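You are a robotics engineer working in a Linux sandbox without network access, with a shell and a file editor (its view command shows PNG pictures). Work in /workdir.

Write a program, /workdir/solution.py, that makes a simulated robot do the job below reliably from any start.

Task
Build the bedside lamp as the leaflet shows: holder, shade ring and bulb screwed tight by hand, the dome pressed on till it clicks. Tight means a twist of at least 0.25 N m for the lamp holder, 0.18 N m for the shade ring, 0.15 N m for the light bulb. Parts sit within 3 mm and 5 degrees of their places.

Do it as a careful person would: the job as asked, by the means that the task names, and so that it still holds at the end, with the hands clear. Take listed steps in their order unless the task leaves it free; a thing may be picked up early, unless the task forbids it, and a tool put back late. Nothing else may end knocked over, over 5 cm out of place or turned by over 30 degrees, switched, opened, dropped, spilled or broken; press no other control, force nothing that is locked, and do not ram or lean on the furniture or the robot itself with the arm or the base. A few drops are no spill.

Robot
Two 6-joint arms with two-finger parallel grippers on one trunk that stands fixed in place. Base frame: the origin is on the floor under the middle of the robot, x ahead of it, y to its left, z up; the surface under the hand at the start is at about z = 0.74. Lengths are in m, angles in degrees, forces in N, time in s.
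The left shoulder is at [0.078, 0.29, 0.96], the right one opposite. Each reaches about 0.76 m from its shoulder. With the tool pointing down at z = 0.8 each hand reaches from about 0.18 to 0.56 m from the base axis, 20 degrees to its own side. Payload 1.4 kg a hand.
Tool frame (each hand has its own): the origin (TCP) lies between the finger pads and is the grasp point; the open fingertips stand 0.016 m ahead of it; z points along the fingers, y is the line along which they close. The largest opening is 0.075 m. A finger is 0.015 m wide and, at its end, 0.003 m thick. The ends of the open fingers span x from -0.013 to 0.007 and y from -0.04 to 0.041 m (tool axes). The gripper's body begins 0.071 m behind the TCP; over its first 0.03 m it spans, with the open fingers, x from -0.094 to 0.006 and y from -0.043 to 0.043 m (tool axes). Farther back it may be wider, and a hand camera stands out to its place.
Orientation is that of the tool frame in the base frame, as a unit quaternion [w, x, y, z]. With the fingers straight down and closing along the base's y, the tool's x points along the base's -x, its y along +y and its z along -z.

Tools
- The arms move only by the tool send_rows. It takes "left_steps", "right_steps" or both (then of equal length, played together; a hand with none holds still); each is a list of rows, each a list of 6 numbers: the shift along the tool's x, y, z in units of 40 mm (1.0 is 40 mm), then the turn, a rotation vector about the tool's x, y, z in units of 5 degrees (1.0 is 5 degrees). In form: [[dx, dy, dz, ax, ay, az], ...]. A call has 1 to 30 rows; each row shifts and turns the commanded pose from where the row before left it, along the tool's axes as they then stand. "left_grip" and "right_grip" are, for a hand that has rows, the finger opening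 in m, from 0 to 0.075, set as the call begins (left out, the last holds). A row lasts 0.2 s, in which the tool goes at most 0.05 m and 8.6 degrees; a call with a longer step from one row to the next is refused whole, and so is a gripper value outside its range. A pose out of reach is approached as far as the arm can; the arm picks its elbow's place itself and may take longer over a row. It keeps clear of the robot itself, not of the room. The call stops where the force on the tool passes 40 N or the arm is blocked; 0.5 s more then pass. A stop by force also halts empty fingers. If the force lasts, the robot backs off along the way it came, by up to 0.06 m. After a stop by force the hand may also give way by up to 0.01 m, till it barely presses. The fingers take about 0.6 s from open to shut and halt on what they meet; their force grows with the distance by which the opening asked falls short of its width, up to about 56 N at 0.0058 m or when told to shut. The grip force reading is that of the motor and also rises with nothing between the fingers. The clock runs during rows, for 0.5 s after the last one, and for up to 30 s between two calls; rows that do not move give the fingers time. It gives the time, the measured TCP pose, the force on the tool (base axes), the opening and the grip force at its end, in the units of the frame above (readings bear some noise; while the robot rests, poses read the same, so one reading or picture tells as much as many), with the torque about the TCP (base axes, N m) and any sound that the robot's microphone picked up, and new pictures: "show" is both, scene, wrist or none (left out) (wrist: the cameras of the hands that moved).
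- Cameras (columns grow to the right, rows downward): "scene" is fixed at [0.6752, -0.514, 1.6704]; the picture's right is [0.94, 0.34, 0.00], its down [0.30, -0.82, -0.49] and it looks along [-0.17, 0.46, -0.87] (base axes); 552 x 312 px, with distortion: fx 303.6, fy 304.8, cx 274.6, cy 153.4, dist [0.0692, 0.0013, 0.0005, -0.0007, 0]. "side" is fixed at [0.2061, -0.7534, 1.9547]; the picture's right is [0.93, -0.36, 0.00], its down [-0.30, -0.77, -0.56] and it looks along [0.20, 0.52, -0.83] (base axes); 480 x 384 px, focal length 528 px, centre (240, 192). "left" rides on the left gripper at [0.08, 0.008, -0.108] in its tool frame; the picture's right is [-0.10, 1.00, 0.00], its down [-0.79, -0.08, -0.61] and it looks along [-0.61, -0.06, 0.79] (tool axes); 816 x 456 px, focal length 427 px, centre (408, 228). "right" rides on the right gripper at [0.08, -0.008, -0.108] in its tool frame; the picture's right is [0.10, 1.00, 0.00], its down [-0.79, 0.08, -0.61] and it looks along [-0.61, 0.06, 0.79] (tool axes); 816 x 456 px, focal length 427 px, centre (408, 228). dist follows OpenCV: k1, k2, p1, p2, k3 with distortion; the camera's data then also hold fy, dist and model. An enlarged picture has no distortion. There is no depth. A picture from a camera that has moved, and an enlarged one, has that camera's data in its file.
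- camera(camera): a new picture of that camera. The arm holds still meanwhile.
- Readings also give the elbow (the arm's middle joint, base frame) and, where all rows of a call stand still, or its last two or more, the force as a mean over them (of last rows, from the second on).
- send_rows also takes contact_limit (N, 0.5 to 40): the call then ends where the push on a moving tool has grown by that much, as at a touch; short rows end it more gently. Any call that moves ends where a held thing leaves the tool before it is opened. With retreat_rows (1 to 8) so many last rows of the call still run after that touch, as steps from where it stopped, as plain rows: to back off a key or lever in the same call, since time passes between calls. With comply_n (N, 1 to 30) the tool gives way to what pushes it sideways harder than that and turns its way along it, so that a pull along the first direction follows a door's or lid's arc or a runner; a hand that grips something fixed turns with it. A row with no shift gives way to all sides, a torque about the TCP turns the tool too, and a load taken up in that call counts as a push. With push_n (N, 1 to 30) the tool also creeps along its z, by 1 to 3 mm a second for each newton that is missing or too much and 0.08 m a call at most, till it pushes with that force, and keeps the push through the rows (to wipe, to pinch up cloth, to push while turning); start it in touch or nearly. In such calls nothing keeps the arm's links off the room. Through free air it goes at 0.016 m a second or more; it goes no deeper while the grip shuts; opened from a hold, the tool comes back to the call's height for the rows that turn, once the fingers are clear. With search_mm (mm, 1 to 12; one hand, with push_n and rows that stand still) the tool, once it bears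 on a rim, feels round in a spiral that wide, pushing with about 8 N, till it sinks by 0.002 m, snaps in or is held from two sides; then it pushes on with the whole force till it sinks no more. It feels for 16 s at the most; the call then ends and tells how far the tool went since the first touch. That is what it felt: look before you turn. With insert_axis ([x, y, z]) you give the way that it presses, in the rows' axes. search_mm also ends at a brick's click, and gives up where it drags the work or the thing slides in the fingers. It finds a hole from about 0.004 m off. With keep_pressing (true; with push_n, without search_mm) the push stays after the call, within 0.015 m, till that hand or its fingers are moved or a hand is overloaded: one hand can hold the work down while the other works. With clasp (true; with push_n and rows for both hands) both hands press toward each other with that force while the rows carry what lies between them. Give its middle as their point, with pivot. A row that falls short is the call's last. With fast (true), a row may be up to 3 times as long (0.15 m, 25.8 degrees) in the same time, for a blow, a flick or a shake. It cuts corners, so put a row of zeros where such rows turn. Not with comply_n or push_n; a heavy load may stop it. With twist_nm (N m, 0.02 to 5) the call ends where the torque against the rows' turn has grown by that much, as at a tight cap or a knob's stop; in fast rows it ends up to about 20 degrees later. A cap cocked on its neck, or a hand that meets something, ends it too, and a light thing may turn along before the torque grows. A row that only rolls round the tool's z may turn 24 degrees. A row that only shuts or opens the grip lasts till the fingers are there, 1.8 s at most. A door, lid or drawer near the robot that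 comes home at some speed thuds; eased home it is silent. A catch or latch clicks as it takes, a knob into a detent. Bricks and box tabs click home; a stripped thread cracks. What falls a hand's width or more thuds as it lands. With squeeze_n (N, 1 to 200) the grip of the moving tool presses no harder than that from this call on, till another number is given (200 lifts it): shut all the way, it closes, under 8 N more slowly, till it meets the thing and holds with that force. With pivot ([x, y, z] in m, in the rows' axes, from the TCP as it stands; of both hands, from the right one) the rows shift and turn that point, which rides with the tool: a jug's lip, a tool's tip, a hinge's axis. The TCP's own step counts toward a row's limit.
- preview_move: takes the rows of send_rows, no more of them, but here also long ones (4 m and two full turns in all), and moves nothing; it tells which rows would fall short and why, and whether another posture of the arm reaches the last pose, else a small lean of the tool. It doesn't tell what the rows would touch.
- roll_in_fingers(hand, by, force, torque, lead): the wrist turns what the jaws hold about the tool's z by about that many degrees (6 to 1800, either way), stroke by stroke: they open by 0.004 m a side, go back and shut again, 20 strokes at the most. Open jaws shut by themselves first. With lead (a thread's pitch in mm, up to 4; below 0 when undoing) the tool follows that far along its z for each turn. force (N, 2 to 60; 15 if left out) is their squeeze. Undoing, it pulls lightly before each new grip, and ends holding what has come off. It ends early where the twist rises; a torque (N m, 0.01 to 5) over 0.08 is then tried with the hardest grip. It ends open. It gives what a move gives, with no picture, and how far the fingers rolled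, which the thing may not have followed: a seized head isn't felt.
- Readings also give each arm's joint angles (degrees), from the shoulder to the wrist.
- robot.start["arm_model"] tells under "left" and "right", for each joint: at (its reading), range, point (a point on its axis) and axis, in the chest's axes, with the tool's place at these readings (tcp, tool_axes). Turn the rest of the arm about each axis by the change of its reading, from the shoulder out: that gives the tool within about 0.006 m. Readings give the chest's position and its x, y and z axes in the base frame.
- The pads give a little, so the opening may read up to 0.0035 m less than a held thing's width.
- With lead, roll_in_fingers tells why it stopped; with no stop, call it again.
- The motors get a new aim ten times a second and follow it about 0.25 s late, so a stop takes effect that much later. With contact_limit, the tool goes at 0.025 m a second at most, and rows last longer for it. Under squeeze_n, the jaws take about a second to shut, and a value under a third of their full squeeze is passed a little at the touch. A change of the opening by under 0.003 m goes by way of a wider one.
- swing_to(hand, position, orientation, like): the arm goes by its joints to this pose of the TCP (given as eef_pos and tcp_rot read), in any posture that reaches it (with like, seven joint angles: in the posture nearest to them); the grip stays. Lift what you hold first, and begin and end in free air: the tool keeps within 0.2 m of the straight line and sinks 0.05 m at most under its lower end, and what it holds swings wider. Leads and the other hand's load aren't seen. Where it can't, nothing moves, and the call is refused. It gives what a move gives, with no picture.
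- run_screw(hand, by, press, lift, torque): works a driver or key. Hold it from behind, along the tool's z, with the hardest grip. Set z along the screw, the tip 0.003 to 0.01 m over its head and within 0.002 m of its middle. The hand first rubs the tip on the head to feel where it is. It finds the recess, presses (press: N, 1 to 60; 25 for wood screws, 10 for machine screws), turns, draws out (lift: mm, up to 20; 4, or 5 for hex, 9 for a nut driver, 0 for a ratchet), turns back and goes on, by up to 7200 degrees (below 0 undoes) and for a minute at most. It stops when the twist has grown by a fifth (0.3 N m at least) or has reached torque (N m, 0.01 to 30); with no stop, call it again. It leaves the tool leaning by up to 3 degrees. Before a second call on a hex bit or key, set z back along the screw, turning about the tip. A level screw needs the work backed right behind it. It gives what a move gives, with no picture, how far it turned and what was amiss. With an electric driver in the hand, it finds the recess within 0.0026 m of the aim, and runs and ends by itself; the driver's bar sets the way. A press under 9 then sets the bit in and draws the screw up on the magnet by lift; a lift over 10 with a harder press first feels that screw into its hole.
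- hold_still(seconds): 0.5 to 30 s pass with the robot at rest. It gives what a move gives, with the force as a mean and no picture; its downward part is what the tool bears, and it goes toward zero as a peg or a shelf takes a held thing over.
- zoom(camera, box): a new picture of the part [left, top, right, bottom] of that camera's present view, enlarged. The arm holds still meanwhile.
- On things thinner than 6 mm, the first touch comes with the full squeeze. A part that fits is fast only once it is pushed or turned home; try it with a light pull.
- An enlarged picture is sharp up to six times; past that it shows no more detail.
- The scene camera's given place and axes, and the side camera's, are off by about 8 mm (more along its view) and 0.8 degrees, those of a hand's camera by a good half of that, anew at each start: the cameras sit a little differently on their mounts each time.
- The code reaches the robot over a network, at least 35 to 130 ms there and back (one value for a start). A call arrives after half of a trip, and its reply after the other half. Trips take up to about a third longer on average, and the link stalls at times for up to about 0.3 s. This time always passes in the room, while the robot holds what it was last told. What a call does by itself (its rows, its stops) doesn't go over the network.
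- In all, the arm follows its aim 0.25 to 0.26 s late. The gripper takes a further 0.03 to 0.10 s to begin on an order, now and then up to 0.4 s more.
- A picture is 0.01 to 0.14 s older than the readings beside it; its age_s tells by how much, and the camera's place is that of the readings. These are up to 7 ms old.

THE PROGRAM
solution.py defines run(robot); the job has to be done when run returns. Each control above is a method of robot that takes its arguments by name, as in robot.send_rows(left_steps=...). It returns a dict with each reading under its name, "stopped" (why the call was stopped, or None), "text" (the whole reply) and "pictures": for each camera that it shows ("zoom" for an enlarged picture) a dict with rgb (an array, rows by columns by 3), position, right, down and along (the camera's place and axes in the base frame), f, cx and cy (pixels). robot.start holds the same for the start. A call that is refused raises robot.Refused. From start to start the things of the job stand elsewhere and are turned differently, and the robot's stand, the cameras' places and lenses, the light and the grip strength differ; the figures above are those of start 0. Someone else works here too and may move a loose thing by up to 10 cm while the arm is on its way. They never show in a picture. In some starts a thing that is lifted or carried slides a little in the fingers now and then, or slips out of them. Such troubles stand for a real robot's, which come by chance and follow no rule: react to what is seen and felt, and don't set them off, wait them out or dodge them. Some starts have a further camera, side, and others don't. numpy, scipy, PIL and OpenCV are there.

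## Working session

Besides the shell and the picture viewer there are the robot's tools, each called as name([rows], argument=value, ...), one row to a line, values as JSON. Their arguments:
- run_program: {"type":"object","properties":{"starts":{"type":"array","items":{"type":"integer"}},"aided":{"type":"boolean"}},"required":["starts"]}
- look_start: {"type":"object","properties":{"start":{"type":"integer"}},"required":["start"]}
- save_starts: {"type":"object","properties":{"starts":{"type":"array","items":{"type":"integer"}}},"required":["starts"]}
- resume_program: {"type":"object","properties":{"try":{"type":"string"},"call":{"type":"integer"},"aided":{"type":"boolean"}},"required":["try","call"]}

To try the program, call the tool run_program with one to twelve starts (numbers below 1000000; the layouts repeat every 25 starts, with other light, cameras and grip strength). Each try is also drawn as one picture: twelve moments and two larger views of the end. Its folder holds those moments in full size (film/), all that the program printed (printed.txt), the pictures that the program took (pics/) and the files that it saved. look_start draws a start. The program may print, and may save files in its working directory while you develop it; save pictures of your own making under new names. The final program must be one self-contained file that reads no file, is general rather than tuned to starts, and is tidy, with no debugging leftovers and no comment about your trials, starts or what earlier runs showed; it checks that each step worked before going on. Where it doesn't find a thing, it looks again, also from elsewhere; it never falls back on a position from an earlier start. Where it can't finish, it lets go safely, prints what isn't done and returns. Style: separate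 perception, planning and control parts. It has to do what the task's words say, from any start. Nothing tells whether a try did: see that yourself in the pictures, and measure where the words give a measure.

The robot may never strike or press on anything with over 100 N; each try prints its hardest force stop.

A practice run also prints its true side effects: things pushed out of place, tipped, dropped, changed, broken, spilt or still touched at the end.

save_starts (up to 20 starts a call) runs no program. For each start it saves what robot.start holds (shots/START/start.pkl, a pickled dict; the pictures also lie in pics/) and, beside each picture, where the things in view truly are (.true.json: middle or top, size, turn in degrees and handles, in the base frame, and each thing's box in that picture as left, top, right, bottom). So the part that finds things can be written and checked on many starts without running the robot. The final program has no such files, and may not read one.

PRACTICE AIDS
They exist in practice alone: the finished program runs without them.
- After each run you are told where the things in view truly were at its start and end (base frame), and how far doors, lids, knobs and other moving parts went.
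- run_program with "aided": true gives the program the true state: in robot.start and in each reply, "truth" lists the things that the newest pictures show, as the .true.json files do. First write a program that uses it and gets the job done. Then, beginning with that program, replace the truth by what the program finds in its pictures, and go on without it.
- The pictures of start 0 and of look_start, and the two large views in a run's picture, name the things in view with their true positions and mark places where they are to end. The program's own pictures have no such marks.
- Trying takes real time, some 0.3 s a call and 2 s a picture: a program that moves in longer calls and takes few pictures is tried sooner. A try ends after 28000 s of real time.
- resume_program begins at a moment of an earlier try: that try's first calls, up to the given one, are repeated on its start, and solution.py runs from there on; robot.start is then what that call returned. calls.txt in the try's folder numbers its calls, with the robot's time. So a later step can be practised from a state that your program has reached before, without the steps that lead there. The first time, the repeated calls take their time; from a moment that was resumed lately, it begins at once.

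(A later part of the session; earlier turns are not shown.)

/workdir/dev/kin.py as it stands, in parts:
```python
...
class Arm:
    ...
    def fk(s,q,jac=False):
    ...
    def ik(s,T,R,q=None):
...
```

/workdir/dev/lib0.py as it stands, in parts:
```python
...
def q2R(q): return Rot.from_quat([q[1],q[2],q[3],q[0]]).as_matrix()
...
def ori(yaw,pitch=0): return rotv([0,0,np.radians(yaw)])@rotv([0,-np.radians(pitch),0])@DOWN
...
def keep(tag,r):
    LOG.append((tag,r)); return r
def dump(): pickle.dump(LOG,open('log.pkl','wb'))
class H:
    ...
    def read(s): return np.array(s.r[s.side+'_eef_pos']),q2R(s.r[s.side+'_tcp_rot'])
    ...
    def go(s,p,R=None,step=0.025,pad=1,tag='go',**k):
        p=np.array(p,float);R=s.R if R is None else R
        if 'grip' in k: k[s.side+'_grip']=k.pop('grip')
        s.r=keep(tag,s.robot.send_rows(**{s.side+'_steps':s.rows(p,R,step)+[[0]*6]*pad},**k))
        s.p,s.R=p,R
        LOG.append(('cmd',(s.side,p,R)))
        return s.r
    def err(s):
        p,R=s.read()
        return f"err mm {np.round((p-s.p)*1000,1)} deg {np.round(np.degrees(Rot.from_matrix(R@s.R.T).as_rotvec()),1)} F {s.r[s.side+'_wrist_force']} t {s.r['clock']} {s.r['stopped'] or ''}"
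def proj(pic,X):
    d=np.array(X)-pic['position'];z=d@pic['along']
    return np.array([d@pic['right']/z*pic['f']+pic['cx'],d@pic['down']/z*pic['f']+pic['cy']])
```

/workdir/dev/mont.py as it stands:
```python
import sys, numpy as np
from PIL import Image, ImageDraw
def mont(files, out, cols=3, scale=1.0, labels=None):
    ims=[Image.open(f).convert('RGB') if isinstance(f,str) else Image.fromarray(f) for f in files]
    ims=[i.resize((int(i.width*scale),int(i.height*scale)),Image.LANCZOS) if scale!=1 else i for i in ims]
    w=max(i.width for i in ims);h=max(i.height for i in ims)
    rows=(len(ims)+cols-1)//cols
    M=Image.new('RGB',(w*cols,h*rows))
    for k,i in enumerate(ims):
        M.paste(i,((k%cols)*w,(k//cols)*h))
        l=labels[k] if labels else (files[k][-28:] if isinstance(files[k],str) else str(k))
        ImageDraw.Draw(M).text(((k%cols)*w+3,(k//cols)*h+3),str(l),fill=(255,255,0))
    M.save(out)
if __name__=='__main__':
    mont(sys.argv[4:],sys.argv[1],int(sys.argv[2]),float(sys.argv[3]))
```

run_program(starts=[0], aided=true)

```text
start 0: the program ran to its end; ended at 62 s after 52 calls; force stops 0; side effects: none; picture: runs/006_start0/film.png
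truly, at the start (base frame, m): lamp foot middle [0.622, 0.121, 0.811], turned 14.0 degrees; foot cover middle [0.36, 0.1, 0.757], turned 83.0 degrees; brass collar middle [0.552, 0.283, 0.745], turned -154.0 degrees; wooden sleeve middle [0.516, 0.233, 0.76], turned 163.0 degrees; green bead middle [0.494, 0.093, 0.752], turned 42.0 degrees; brass collar middle [0.597, 0.344, 0.745], turned -72.0 degrees; dark spacer middle [0.328, -0.015, 0.745], turned 16.0 degrees; lamp shade middle [0.644, -0.146, 0.76], turned -93.0 degrees; lamp holder middle [0.339, -0.125, 0.762], turned -37.0 degrees; shade ring middle [0.494, -0.125, 0.748], turned -123.0 degrees; light bulb middle [0.451, -0.297, 0.778], turned 32.0 degrees; opal dome middle [0.621, -0.361, 0.778], turned 13.0 degrees; bulb stand middle [0.345, -0.22, 0.751], turned -90.0 degrees
truly, at the end (base frame, m): lamp foot middle [0.622, 0.121, 0.811], turned 14.0 degrees; foot cover middle [0.36, 0.1, 0.757], turned 83.0 degrees; brass collar middle [0.552, 0.283, 0.745], turned -154.0 degrees; wooden sleeve middle [0.516, 0.233, 0.76], turned 163.0 degrees; green bead middle [0.494, 0.093, 0.752], turned 42.0 degrees; brass collar middle [0.597, 0.344, 0.745], turned -72.0 degrees; dark spacer middle [0.328, -0.015, 0.745], turned 16.0 degrees; lamp shade middle [0.644, -0.146, 0.76], turned -93.0 degrees; lamp holder middle [0.339, -0.125, 0.762], turned -37.0 degrees; shade ring middle [0.494, -0.125, 0.748], turned -123.0 degrees; light bulb middle [0.451, -0.297, 0.778], turned 32.0 degrees; opal dome middle [0.621, -0.361, 0.778], turned 13.0 degrees; bulb stand middle [0.345, -0.22, 0.751], turned -90.0 degrees
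-0.1] F [2.2, 0.5, 1.3] t 20.3 
+y err mm [0.7 0.4 1.2] deg [0.1 0.6 0. ] F [1.5, 0.8, 0.2] t 21.3 
+y err mm [ 0.5 -1.1  1.2] deg [0.1 0.5 0.1] F [2.0, 0.8, 1.0] t 22.3 
+y err mm [-0.2 -1.5  1.2] deg [0.1 0.5 0.2] F [1.3, 0.3, 0.3] t 23.3 
+y err mm [-0.5 -1.9  1.1] deg [0.1 0.5 0.2] F [0.0, -0.3, 0.2] t 24.3 
+y err mm [-1.1 -2.5  1.2] deg [0.1 0.5 0.2] F [0.3, -1.4, 0.6] t 25.4 
+y err mm [-1.6 -2.6  1.4] deg [0.1 0.5 0.2] F [-0.8, -1.9, 0.3] t 26.4 
-y err mm [-1.6 -0.7  1.4] deg [0.1 0.5 0.2] F [0.9, -1.5, -0.2] t 27.4 
-y err mm [-1.2  0.4  1.1] deg [0.1 0.5 0.1] F [0.6, 0.3, 0.4] t 28.4 
-y err mm [-1.2  1.9  1.1] deg [ 0.1  0.5 -0.1] F [0.6, 1.2, 0.8] t 29.4 
-y err mm [-1.1  3.6  1.1] deg [ 0.1  0.5 -0.1] F [0.8, 2.2, 0.9] t 30.4 
-y err mm [-0.2  3.5  1. ] deg [ 0.1  0.5 -0.2] F [2.2, 1.4, 0.5] t 31.4 
-y err mm [-0.1  3.7  1. ] deg [ 0.   0.5 -0.2] F [2.3, 1.5, 1.0] t 32.5 
+z err mm [-0.1  3.2 -1. ] deg [ 0.   0.6 -0.1] F [1.4, 0.6, 0.2] t 33.5 
+z err mm [-0.2  3.2 -2.8] deg [ 0.   0.6 -0.1] F [0.6, 0.9, 0.0] t 34.5 
+z err mm [-0.4  3.1 -4.7] deg [ 0.   0.6 -0.2] F [1.2, 0.1, 0.3] t 35.5 
+z err mm [-1.5  2.6 -6.4] deg [-0.1  0.9 -0.2] F [-0.6, 0.5, -1.2] t 36.5 
+z err mm [-3.3  2.  -7.9] deg [-0.2  1.4 -0.2] F [-1.3, -1.0, -2.5] t 37.5 
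+z err mm [-4.7  1.5 -9.5] deg [-0.3  1.7 -0.2] F [-0.8, 0.1, -2.3] t 38.5 
+z err mm [-3.9  1.7 -9.6] deg [-0.3  1.6 -0.2] F [-1.8, 0.0, -1.4] t 39.5 
+z err mm [ -4.1   1.5 -10.4] deg [-0.3  1.7 -0.2] F [-0.7, -0.6, -2.0] t 40.6 
-z err mm [-3.8  1.6 -8.4] deg [-0.3  1.6 -0.2] F [0.4, 1.1, -1.8] t 41.6 
-z err mm [-3.4  1.9 -6.5] deg [-0.3  1.5 -0.2] F [0.4, 0.3, -1.0] t 42.6 
-z err mm [-3.2  1.9 -4.5] deg [-0.3  1.5 -0.2] F [1.7, 0.1, -0.5] t 43.6 
-z err mm [-2.6  1.9 -2.7] deg [-0.2  1.3 -0.2] F [1.3, 0.8, 0.2] t 44.6 
-z err mm [-1.5  2.1 -1.3] deg [-0.1  1.  -0.2] F [2.5, 0.3, 1.5] t 45.6 
-z err mm [0.1 2.7 0.6] deg [ 0.   0.7 -0.2] F [3.1, 1.6, 0.6] t 46.6 
-z err mm [0.1 2.9 0.5] deg [ 0.   0.6 -0.2] F [2.0, 0.2, 1.4] t 47.7 
-z err mm [0.3 2.5 1.1] deg [ 0.1  0.5 -0.2] F [2.3, 0.7, 0.9] t 48.7 
real 23.280868768692017
err mm [-1.9  3.5 -3.9] deg [ 0.8  1.8 -0.2] F [3.0, 1.4, 0.9] t 50.7 
err mm [-7.8  1.1  1.5] deg [-0.1  0.8 -0.8] F [-5.3, 0.7, -0.8] t 52.9 
err mm [ 7.1 -3.2 -3.4] deg [-0.5 -0.3  0.3] F [3.8, -0.3, 0.0] t 55.9 
err mm [ 3.  -1.8 -3.2] deg [-0.7  0.4 -1.3] F [3.3, 1.5, 0.1] t 59.2 
err mm [ 0.2  0.3 -0.4] deg [-0.5 -0.3  1.5] F [-1.9, -0.6, -1.0] t 62.4 
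real 30.23631715774536
```

```bash
cd /workdir; head -20 runs/006_start0/printed.txt; ls runs/006_start0
```

```text
/workdir/runs/006_start0 True
err mm [-0.4  3.5  7.2] deg [ 0.3 -0.5 -0.5] F [-0.1, 1.6, 1.9] t 2.0 
still err mm [0.1 3.3 7.1] deg [ 0.5 -0.5 -0.2] F [0.0, 1.0, 1.8] t 3.0 
still err mm [0.  3.3 7. ] deg [ 0.5 -0.5 -0.2] F [0.3, 0.6, 0.8] t 4.1 
+x err mm [-1.2  2.8  5.9] deg [ 0.3 -0.3 -0.1] F [0.1, 0.7, 0.3] t 5.1 
+x err mm [-2.2  2.6  5.2] deg [ 0.3 -0.1 -0.1] F [-1.5, 0.0, 0.5] t 6.1 
+x err mm [-3.5  2.5  4.5] deg [ 0.2  0.  -0.1] F [-1.7, 0.2, 0.3] t 7.1 
+x err mm [-4.4  2.4  3.6] deg [ 0.2  0.2 -0.1] F [-2.7, 0.7, 0.1] t 8.1 
+x err mm [-5.3  2.3  2.8] deg [ 0.1  0.3 -0.1] F [-2.2, -1.0, 0.0] t 9.1 
+x err mm [-6.5  2.   2.1] deg [ 0.1  0.5 -0.1] F [-3.9, 0.7, -0.8] t 10.1 
+x err mm [-6.7  2.4  0.8] deg [ 0.   0.6 -0.1] F [-3.9, -0.3, -1.2] t 11.2 
+x err mm [-7.3  1.5  1.1] deg [ 0.   0.6 -0.1] F [-3.0, -0.6, -1.4] t 12.2 
-x err mm [-6.3  1.5  1.2] deg [ 0.   0.6 -0.1] F [-3.5, -0.4, -1.5] t 13.2 
-x err mm [-5.1  1.5  1.2] deg [ 0.1  0.6 -0.1] F [-2.9, -0.8, -1.5] t 14.2 
-x err mm [-4.   1.5  1.2] deg [ 0.1  0.6 -0.2] F [-2.7, 0.0, 0.1] t 15.2 
-x err mm [-2.9  1.5  1.3] deg [ 0.1  0.6 -0.2] F [-1.2, 0.0, -0.5] t 16.2 
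-x err mm [-1.9  1.4  1.3] deg [ 0.1  0.6 -0.2] F [-0.3, 1.3, 0.1] t 17.2 
-x err mm [-0.9  1.5  1.3] deg [ 0.1  0.6 -0.2] F [-0.1, 0.4, 0.5] t 18.2 
-x err mm [0.  1.5 1.3] deg [ 0.1  0.6 -0.2] F [0.6, 0.3, 0.7] t 19.3 
-x err mm [0.8 1.8 1.2] deg [ 0.1  0.6 -0.1] F [2.2, 0.5, 1.3] t 20.3 
calls.txt
film
film.png
log.pkl
pics
printed.txt
solution.py
```

```bash
cd /workdir; cat > dev/an1.py <<'E'
import sys; sys.path.insert(0,'/workdir/dev')
from kin import *
from lib0 import q2R
np.set_printoptions(linewidth=200,suppress=True,precision=2)
L=pickle.load(open(sys.argv[1]+'/log.pkl','rb'))
A={k:Arm(L[0][1]['arm_model'][k]) for k in('left','right')}
prev=None
for (t,r),(t2,c) in zip(L[1:],L[2:]):
    if t2!='cmd' or t=='cmd':continue
    side,p,R=c;a=A[side]
    qr=np.radians(np.array(r[side+'_joint angles'])[[0,1,3,4,5,6]])
    qc,_=a.ik(p,R,qr);qm,_=a.ik(np.array(r[side+'_eef_pos']),q2R(r[side+'_tcp_rot']),qr)
    T,_=a.fk(qr)
    if prev is None: prev=qc
    print('dcmd',np.degrees(qc-prev),'lag',np.degrees(qr-qc),'fkerr',(T-r[side+'_eef_pos'])*1000)
    prev=qc
E
python3 dev/an1.py runs/006_start0
```

```text
dcmd [0. 0. 0. 0. 0. 0.] lag [ 0.44 -0.84 -0.75  0.99 -0.2   0.84] fkerr [0.11 0.1  0.43]
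dcmd [-0.  0. -0.  0.  0. -0.] lag [ 0.44 -0.74 -0.75  0.89 -0.2   0.54] fkerr [-0.08  0.17 -0.04]
dcmd [-0.   -0.02  0.02 -0.   -0.   -0.  ] lag [ 0.34 -0.73 -0.67  0.89 -0.19  0.54] fkerr [-0.3  -0.49 -0.29]
dcmd [-0.05  0.2  -0.27  0.07  0.   -0.05] lag [ 0.39 -0.73 -0.5   0.82 -0.19  0.58] fkerr [0.22 0.11 0.16]
dcmd [-0.05  0.2  -0.27  0.07  0.   -0.05] lag [ 0.43 -0.83 -0.22  0.75 -0.19  0.53] fkerr [0.13 0.2  0.36]
dcmd [-0.05  0.21 -0.28  0.07  0.   -0.05] lag [ 0.38 -0.84  0.05  0.68 -0.2   0.58] fkerr [ 0.43 -0.26  0.05]
dcmd [-0.05  0.2  -0.28  0.07  0.   -0.05] lag [ 0.43 -0.84  0.33  0.61 -0.2   0.63] fkerr [ 0.14 -0.21 -0.05]
dcmd [-0.05  0.2  -0.28  0.07  0.   -0.05] lag [ 0.48 -0.84  0.61  0.53 -0.2   0.57] fkerr [-0.15 -0.25 -0.25]
dcmd [-0.05  0.2  -0.28  0.07  0.   -0.05] lag [ 0.52 -0.94  0.88  0.46 -0.2   0.62] fkerr [-0.05  0.02 -0.05]
dcmd [-0.04  0.2  -0.29  0.08 -0.   -0.04] lag [ 0.56 -0.75  0.87  0.48 -0.2   0.66] fkerr [-0.1  -0.15  0.37]
dcmd [-0.05  0.2  -0.27  0.07  0.01 -0.05] lag [ 0.41 -0.95  1.14  0.4  -0.2   0.61] fkerr [-0.14 -0.34  0.07]
dcmd [ 0.05 -0.2   0.27 -0.07 -0.    0.05] lag [ 0.37 -0.75  0.87  0.48 -0.2   0.56] fkerr [-0.14 -0.34 -0.03]
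dcmd [ 0.05 -0.2   0.28 -0.07 -0.    0.05] lag [ 0.32 -0.55  0.49  0.55 -0.2   0.51] fkerr [ 0.17 -0.19  0.31]
dcmd [ 0.05 -0.2   0.28 -0.07 -0.    0.05] lag [ 0.27 -0.35  0.22  0.52 -0.2   0.47] fkerr [ 0.47 -0.07  0.24]
dcmd [ 0.05 -0.2   0.27 -0.07 -0.    0.05] lag [ 0.23 -0.15 -0.06  0.6  -0.2   0.42] fkerr [ 0.37 -0.07  0.14]
dcmd [ 0.05 -0.2   0.27 -0.07 -0.    0.05] lag [ 0.18  0.06 -0.33  0.67 -0.2   0.37] fkerr [0.37 0.03 0.14]
dcmd [ 0.05 -0.2   0.27 -0.07 -0.    0.05] lag [ 0.13  0.26 -0.61  0.75 -0.2   0.33] fkerr [ 0.37 -0.07  0.14]
dcmd [ 0.05 -0.2   0.27 -0.07 -0.    0.05] lag [ 0.08  0.46 -0.78  0.82 -0.2   0.28] fkerr [-0.04 -0.22 -0.21]
dcmd [ 0.05 -0.2   0.27 -0.07  0.    0.05] lag [ 0.14  0.66 -1.05  0.89 -0.2   0.23] fkerr [-0.02 -0.01 -0.11]
dcmd [ 0.31  0.12 -0.17  0.04 -0.    0.31] lag [-0.08  0.54 -0.89  0.85 -0.2  -0.08] fkerr [-0.1  -0.11 -0.11]
dcmd [ 0.31  0.12 -0.17  0.04 -0.    0.31] lag [-0.29  0.41 -0.72  0.81 -0.19 -0.39] fkerr [-0.08 -0.1  -0.11]
dcmd [ 0.31  0.13 -0.17  0.05 -0.    0.31] lag [-0.3   0.29 -0.55  0.76 -0.19 -0.5 ] fkerr [ 0.08 -0.03 -0.11]
dcmd [ 0.31  0.13 -0.17  0.05 -0.    0.31] lag [-0.31  0.16 -0.38  0.71 -0.19 -0.52] fkerr [-0.17  0.12 -0.01]
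dcmd [ 0.31  0.13 -0.18  0.05 -0.    0.31] lag [-0.42  0.03 -0.2   0.67 -0.19 -0.63] fkerr [ 0.06 -0.12 -0.11]
dcmd [ 0.31  0.13 -0.18  0.05 -0.    0.31] lag [-0.43 -0.1  -0.02  0.62 -0.19 -0.64] fkerr [-0.01 -0.27 -0.31]
dcmd [-0.31 -0.13  0.18 -0.05  0.   -0.31] lag [-0.12  0.03 -0.2   0.66 -0.19 -0.33] fkerr [-0.01 -0.17 -0.31]
dcmd [-0.31 -0.13  0.18 -0.05  0.   -0.31] lag [ 0.09  0.16 -0.37  0.71 -0.2  -0.02] fkerr [-0.22  0.22 -0.01]
dcmd [-0.31 -0.13  0.17 -0.05  0.   -0.31] lag [ 0.2   0.29 -0.55  0.76 -0.2   0.29] fkerr [ 0.16 -0.29 -0.01]
dcmd [-0.31 -0.13  0.17 -0.05  0.   -0.31] lag [ 0.51  0.42 -0.72  0.8  -0.2   0.6 ] fkerr [ 0.06  0.01 -0.01]
dcmd [-0.31 -0.12  0.17 -0.04  0.   -0.31] lag [ 0.42  0.54 -0.79  0.85 -0.2   0.62] fkerr [-0.61 -0.3  -0.26]
dcmd [-0.32 -0.12  0.16 -0.05 -0.01 -0.32] lag [ 0.44  0.66 -0.95  0.89 -0.2   0.64] fkerr [-0.17 -0.24 -0.26]
dcmd [ 0.   -0.12 -0.31  0.43  0.01  0.  ] lag [ 0.44  0.78 -0.64  0.46 -0.2   0.53] fkerr [-0.17  0.18 -0.26]
dcmd [-0.   -0.12 -0.31  0.43 -0.   -0.  ] lag [ 0.44  0.79 -0.33  0.03 -0.2   0.53] fkerr [0.03 0.21 0.04]
dcmd [-0.   -0.12 -0.31  0.43  0.    0.  ] lag [ 0.44  0.91 -0.02 -0.3  -0.2   0.53] fkerr [-0.17  0.19  0.02]
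dcmd [-0.   -0.1  -0.34  0.44 -0.01 -0.  ] lag [ 0.34  1.01  0.22 -0.43 -0.2   0.54] fkerr [ 0.42 -0.03  0.3 ]
dcmd [-0.   -0.11 -0.33  0.43  0.   -0.  ] lag [ 0.34  1.11  0.55 -0.36 -0.2   0.54] fkerr [ 0.22 -0.04  0.21]
dcmd [-0.   -0.1  -0.33  0.43  0.   -0.  ] lag [ 0.34  1.22  0.88 -0.4  -0.2   0.54] fkerr [ 0.03 -0.03  0.15]
dcmd [-0.   -0.1  -0.33  0.43  0.   -0.  ] lag [ 0.34  1.32  0.81 -0.53 -0.2   0.54] fkerr [ 0.07  0.03 -0.14]
dcmd [-0.   -0.1  -0.34  0.43  0.   -0.  ] lag [ 0.34  1.41  0.95 -0.56 -0.2   0.54] fkerr [-0.31  0.05 -0.32]
dcmd [ 0.    0.1   0.34 -0.43 -0.    0.  ] lag [ 0.34  1.32  0.61 -0.23 -0.2   0.54] fkerr [-0.21  0.07 -0.4 ]
dcmd [ 0.    0.1   0.33 -0.43 -0.    0.  ] lag [ 0.34  1.22  0.28  0.1  -0.2   0.54] fkerr [-0.21 -0.1  -0.39]
dcmd [ 0.    0.1   0.33 -0.43  0.    0.  ] lag [ 0.34  1.11 -0.05  0.54 -0.2   0.54] fkerr [-0.41 -0.1  -0.39]
dcmd [ 0.    0.11  0.33 -0.43 -0.    0.  ] lag [ 0.34  1.01 -0.38  0.77 -0.2   0.54] fkerr [-0.22  0.14 -0.36]
dcmd [ 0.    0.11  0.32 -0.43 -0.    0.  ] lag [ 0.34  0.9  -0.7   0.9  -0.2   0.54] fkerr [-0.12  0.31 -0.01]
dcmd [ 0.    0.11  0.32 -0.43  0.01  0.  ] lag [ 0.34  0.79 -1.03  0.93 -0.2   0.53] fkerr [-0.12  0.2  -0.23]
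dcmd [-0.    0.12  0.32 -0.43 -0.   -0.  ] lag [ 0.34  0.68 -0.84  0.76 -0.2   0.53] fkerr [-0.27 -0.05 -0.33]
dcmd [-0.    0.12  0.31 -0.43 -0.   -0.  ] lag [ 0.34  0.56 -0.85  0.79 -0.2   0.53] fkerr [-0.4   0.37 -0.28]
dcmd [ -8.42  -8.28   8.24 -29.7    4.11  -9.51] lag [ 0.16  1.24 -1.09  1.49 -0.71  0.75] fkerr [ 0.31  0.01 -0.16]
dcmd [ -8.25  24.11 -29.92  -4.45  -4.11  -7.15] lag [ 0.3  -1.27  1.23  0.94  0.7   0.7 ] fkerr [-0.35  0.21  0.13]
dcmd [ 16.66 -15.83  21.69  34.15   0.01  16.66] lag [-0.55  1.16 -0.86 -0.61  0.6  -0.76] fkerr [ 0.04 -0.28 -0.02]
dcmd [  7.22  -1.55   2.08  -0.54  -0.   -52.78] lag [-0.38  1.21 -0.84  0.13  0.5   0.92] fkerr [ 0.12 -0.    0.44]
dcmd [-7.21  1.56 -2.1   0.55 -0.   52.79] lag [ 0.54 -0.15  0.16 -0.32  0.6  -0.97] fkerr [-0.01  0.19  0.25]
```

```bash
cd /workdir; cat > dev/exp.py <<'E'
def shoot(robot,side,names,tag):
    r=keep('cam',robot.camera(camera=side))
    for t in r['truth']:
        if t['name'] in names:
            b=t['box']
            if isinstance(b,dict): b=b.get(side)
            cx,cy=(b[0]+b[2])/2,(b[1]+b[3])/2;h=max(b[3]-b[1],(b[2]-b[0])*456/816)*0.58+4;h=max(h,38);w=h*816/456
            x0=int(np.clip(cx-w,0,816-2*w));y0=int(np.clip(cy-h,0,456-2*h))
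            keep(tag+':'+t['name'],robot.zoom(camera=side,box=[x0,y0,int(x0+2*w),int(y0+2*h)]))
    return r
def run(robot):
    keep('start',robot.start)
    R=H(robot,'right');L=H(robot,'left')
    r=shoot(robot,'right',['lamp holder','shade ring','lamp shade','light bulb','bulb stand','dark spacer'],'top')
    print(r['truth'][0]); print({k:v for k,v in r.items() if k not in('truth','pictures')})
    shoot(robot,'left',['foot cover','green bead','lamp foot'],'top')
    R.go([0.31,-0.2,0.93],ori(0,42)); R.go([0.31,-0.2,0.84],ori(0,42),pad=3); print(R.err())
    shoot(robot,'right',['lamp holder','shade ring','lamp shade','light bulb','bulb stand'],'side')
    R.go([0.33,-0.32,0.85],ori(-5,42),pad=3); print(R.err())
    shoot(robot,'right',['opal dome','light bulb'],'side2')
    L.go([0.33,0.2,0.93],ori(0,42)); L.go([0.33,0.17,0.84],ori(-10,42),pad=3); print(L.err())
    shoot(robot,'left',['foot cover','green bead','lamp foot','dark spacer'],'side')
    L.go([0.42,0.31,0.82],ori(0,35),pad=3); print(L.err())
    shoot(robot,'left',['brass collar','wooden sleeve'],'side')
    dump()
E
cat dev/lib0.py dev/exp.py > solution.py
```

```text
(no output)
```

run_program(starts=[0], aided=true)

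```text
start 0: the program crashed; ended at 0 s after 1 calls; force stops 0; side effects: none; picture: runs/007_start0/film.png
truly, at the start (base frame, m): lamp foot middle [0.622, 0.121, 0.811], turned 14.0 degrees; foot cover middle [0.36, 0.1, 0.757], turned 83.0 degrees; brass collar middle [0.552, 0.283, 0.745], turned -154.0 degrees; wooden sleeve middle [0.516, 0.233, 0.76], turned 163.0 degrees; green bead middle [0.494, 0.093, 0.752], turned 42.0 degrees; brass collar middle [0.597, 0.344, 0.745], turned -72.0 degrees; dark spacer middle [0.328, -0.015, 0.745], turned 16.0 degrees; lamp shade middle [0.644, -0.146, 0.76], turned -93.0 degrees; lamp holder middle [0.339, -0.125, 0.762], turned -37.0 degrees; shade ring middle [0.494, -0.125, 0.748], turned -123.0 degrees; light bulb middle [0.451, -0.297, 0.778], turned 32.0 degrees; opal dome middle [0.621, -0.361, 0.778], turned 13.0 degrees; bulb stand middle [0.345, -0.22, 0.751], turned -90.0 degrees
truly, at the end (base frame, m): lamp foot middle [0.622, 0.121, 0.811], turned 14.0 degrees; foot cover middle [0.36, 0.1, 0.757], turned 83.0 degrees; brass collar middle [0.552, 0.283, 0.745], turned -154.0 degrees; wooden sleeve middle [0.516, 0.233, 0.76], turned 163.0 degrees; green bead middle [0.494, 0.093, 0.752], turned 42.0 degrees; brass collar middle [0.597, 0.344, 0.745], turned -72.0 degrees; dark spacer middle [0.328, -0.015, 0.745], turned 16.0 degrees; lamp shade middle [0.644, -0.146, 0.76], turned -93.0 degrees; lamp holder middle [0.339, -0.125, 0.762], turned -37.0 degrees; shade ring middle [0.494, -0.125, 0.748], turned -123.0 degrees; light bulb middle [0.451, -0.297, 0.778], turned 32.0 degrees; opal dome middle [0.621, -0.361, 0.778], turned 13.0 degrees; bulb stand middle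 [0.345, -0.22, 0.751], turned -90.0 degrees
Traceback (most recent call last):
  File "solution.py", line 50, in run
    r=shoot(robot,'right',['lamp holder','shade ring','lamp shade','light bulb','bulb stand','dark spacer'],'top')
  File "solution.py", line 41, in shoot
    b=t['box']
      ~^^^^^^^
KeyError: 'box'
```

```bash
cd /workdir; python3 - <<'E'
s=open('dev/exp.py').read()
a=s.index("            b=t['box']");b=s.index("            x0=int")
s=s[:a]+"""            pic=r['pictures'][side];cx,cy=proj(pic,t['centre']);z=(np.array(t['centre'])-pic['position'])@pic['along']
            h=min(220,max(t['size'])*0.6/z*427+32);w=h*816/456
"""+s[b:]
open('dev/exp.py','w').write(s)
E
cat dev/lib0.py dev/exp.py > solution.py
```

```text
(no output)
```

run_program(starts=[0], aided=true)

```text
start 0: the program ran to its end; ended at 18 s after 35 calls; force stops 0; side effects: none; picture: runs/008_start0/film.png
truly, at the start (base frame, m): lamp foot middle [0.622, 0.121, 0.811], turned 14.0 degrees; foot cover middle [0.36, 0.1, 0.757], turned 83.0 degrees; brass collar middle [0.552, 0.283, 0.745], turned -154.0 degrees; wooden sleeve middle [0.516, 0.233, 0.76], turned 163.0 degrees; green bead middle [0.494, 0.093, 0.752], turned 42.0 degrees; brass collar middle [0.597, 0.344, 0.745], turned -72.0 degrees; dark spacer middle [0.328, -0.015, 0.745], turned 16.0 degrees; lamp shade middle [0.644, -0.146, 0.76], turned -93.0 degrees; lamp holder middle [0.339, -0.125, 0.762], turned -37.0 degrees; shade ring middle [0.494, -0.125, 0.748], turned -123.0 degrees; light bulb middle [0.451, -0.297, 0.778], turned 32.0 degrees; opal dome middle [0.621, -0.361, 0.778], turned 13.0 degrees; bulb stand middle [0.345, -0.22, 0.751], turned -90.0 degrees
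truly, at the end (base frame, m): lamp foot middle [0.622, 0.121, 0.811], turned 14.0 degrees; foot cover middle [0.36, 0.1, 0.757], turned 83.0 degrees; brass collar middle [0.552, 0.283, 0.745], turned -154.0 degrees; wooden sleeve middle [0.516, 0.233, 0.76], turned 163.0 degrees; green bead middle [0.494, 0.093, 0.752], turned 42.0 degrees; brass collar middle [0.597, 0.344, 0.745], turned -72.0 degrees; dark spacer middle [0.328, -0.015, 0.745], turned 16.0 degrees; lamp shade middle [0.644, -0.146, 0.76], turned -93.0 degrees; lamp holder middle [0.339, -0.125, 0.762], turned -37.0 degrees; shade ring middle [0.494, -0.125, 0.748], turned -123.0 degrees; light bulb middle [0.451, -0.297, 0.778], turned 32.0 degrees; opal dome middle [0.621, -0.361, 0.778], turned 13.0 degrees; bulb stand middle [0.345, -0.22, 0.751], turned -90.0 degrees
{'name': 'lamp foot', 'centre': [0.622, 0.121, 0.811], 'size': [0.116, 0.116, 0.142], 'yaw': 14.0, 'tilt': 0, 'foot_top_z': [0.74, 0.882]}
{'stopped': None, 'text': 'taken', 'taken': ''}
err mm [0.3 2.6 4.2] deg [ 0.6 -0.1 -0. ] F [-0.1, 0.9, 1.8] t 6.0 
err mm [-6.3 -0.2 -4.4] deg [-0.1  1.1 -0.1] F [-1.5, 1.3, 1.1] t 8.9 
err mm [3.  4.  5.7] deg [-0.2 -0.6  1.2] F [0.5, 0.7, 1.9] t 13.9 
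err mm [-1.6 -0.6  1.3] deg [ 0.2 -0.7  0.4] F [-3.4, -1.2, 1.3] t 17.1
```

```bash
cd /workdir; python3 - <<'E'
import sys; sys.path.insert(0,'dev')
from mont import mont
import pickle, numpy as np
L=pickle.load(open('runs/008_start0/log.pkl','rb'))
ims=[];lab=[]
for t,r in L:
    if ':' in t and t.startswith('side'):
        im=r['pictures']['zoom']['rgb'][::-1,::-1,:].astype(float)
        im=(255*(im/255)**0.6).astype(np.uint8)
        ims.append(im[:,130:686].copy());lab.append(t)
print(lab)
mont(ims,'view/a.png',4,0.75,lab)
E
```

```text
['side:lamp shade', 'side:lamp holder', 'side:shade ring', 'side:light bulb', 'side:bulb stand', 'side2:light bulb', 'side2:opal dome', 'side:lamp foot', 'side:foot cover', 'side:green bead', 'side:dark spacer', 'side:brass collar', 'side:wooden sleeve', 'side:brass collar']
```

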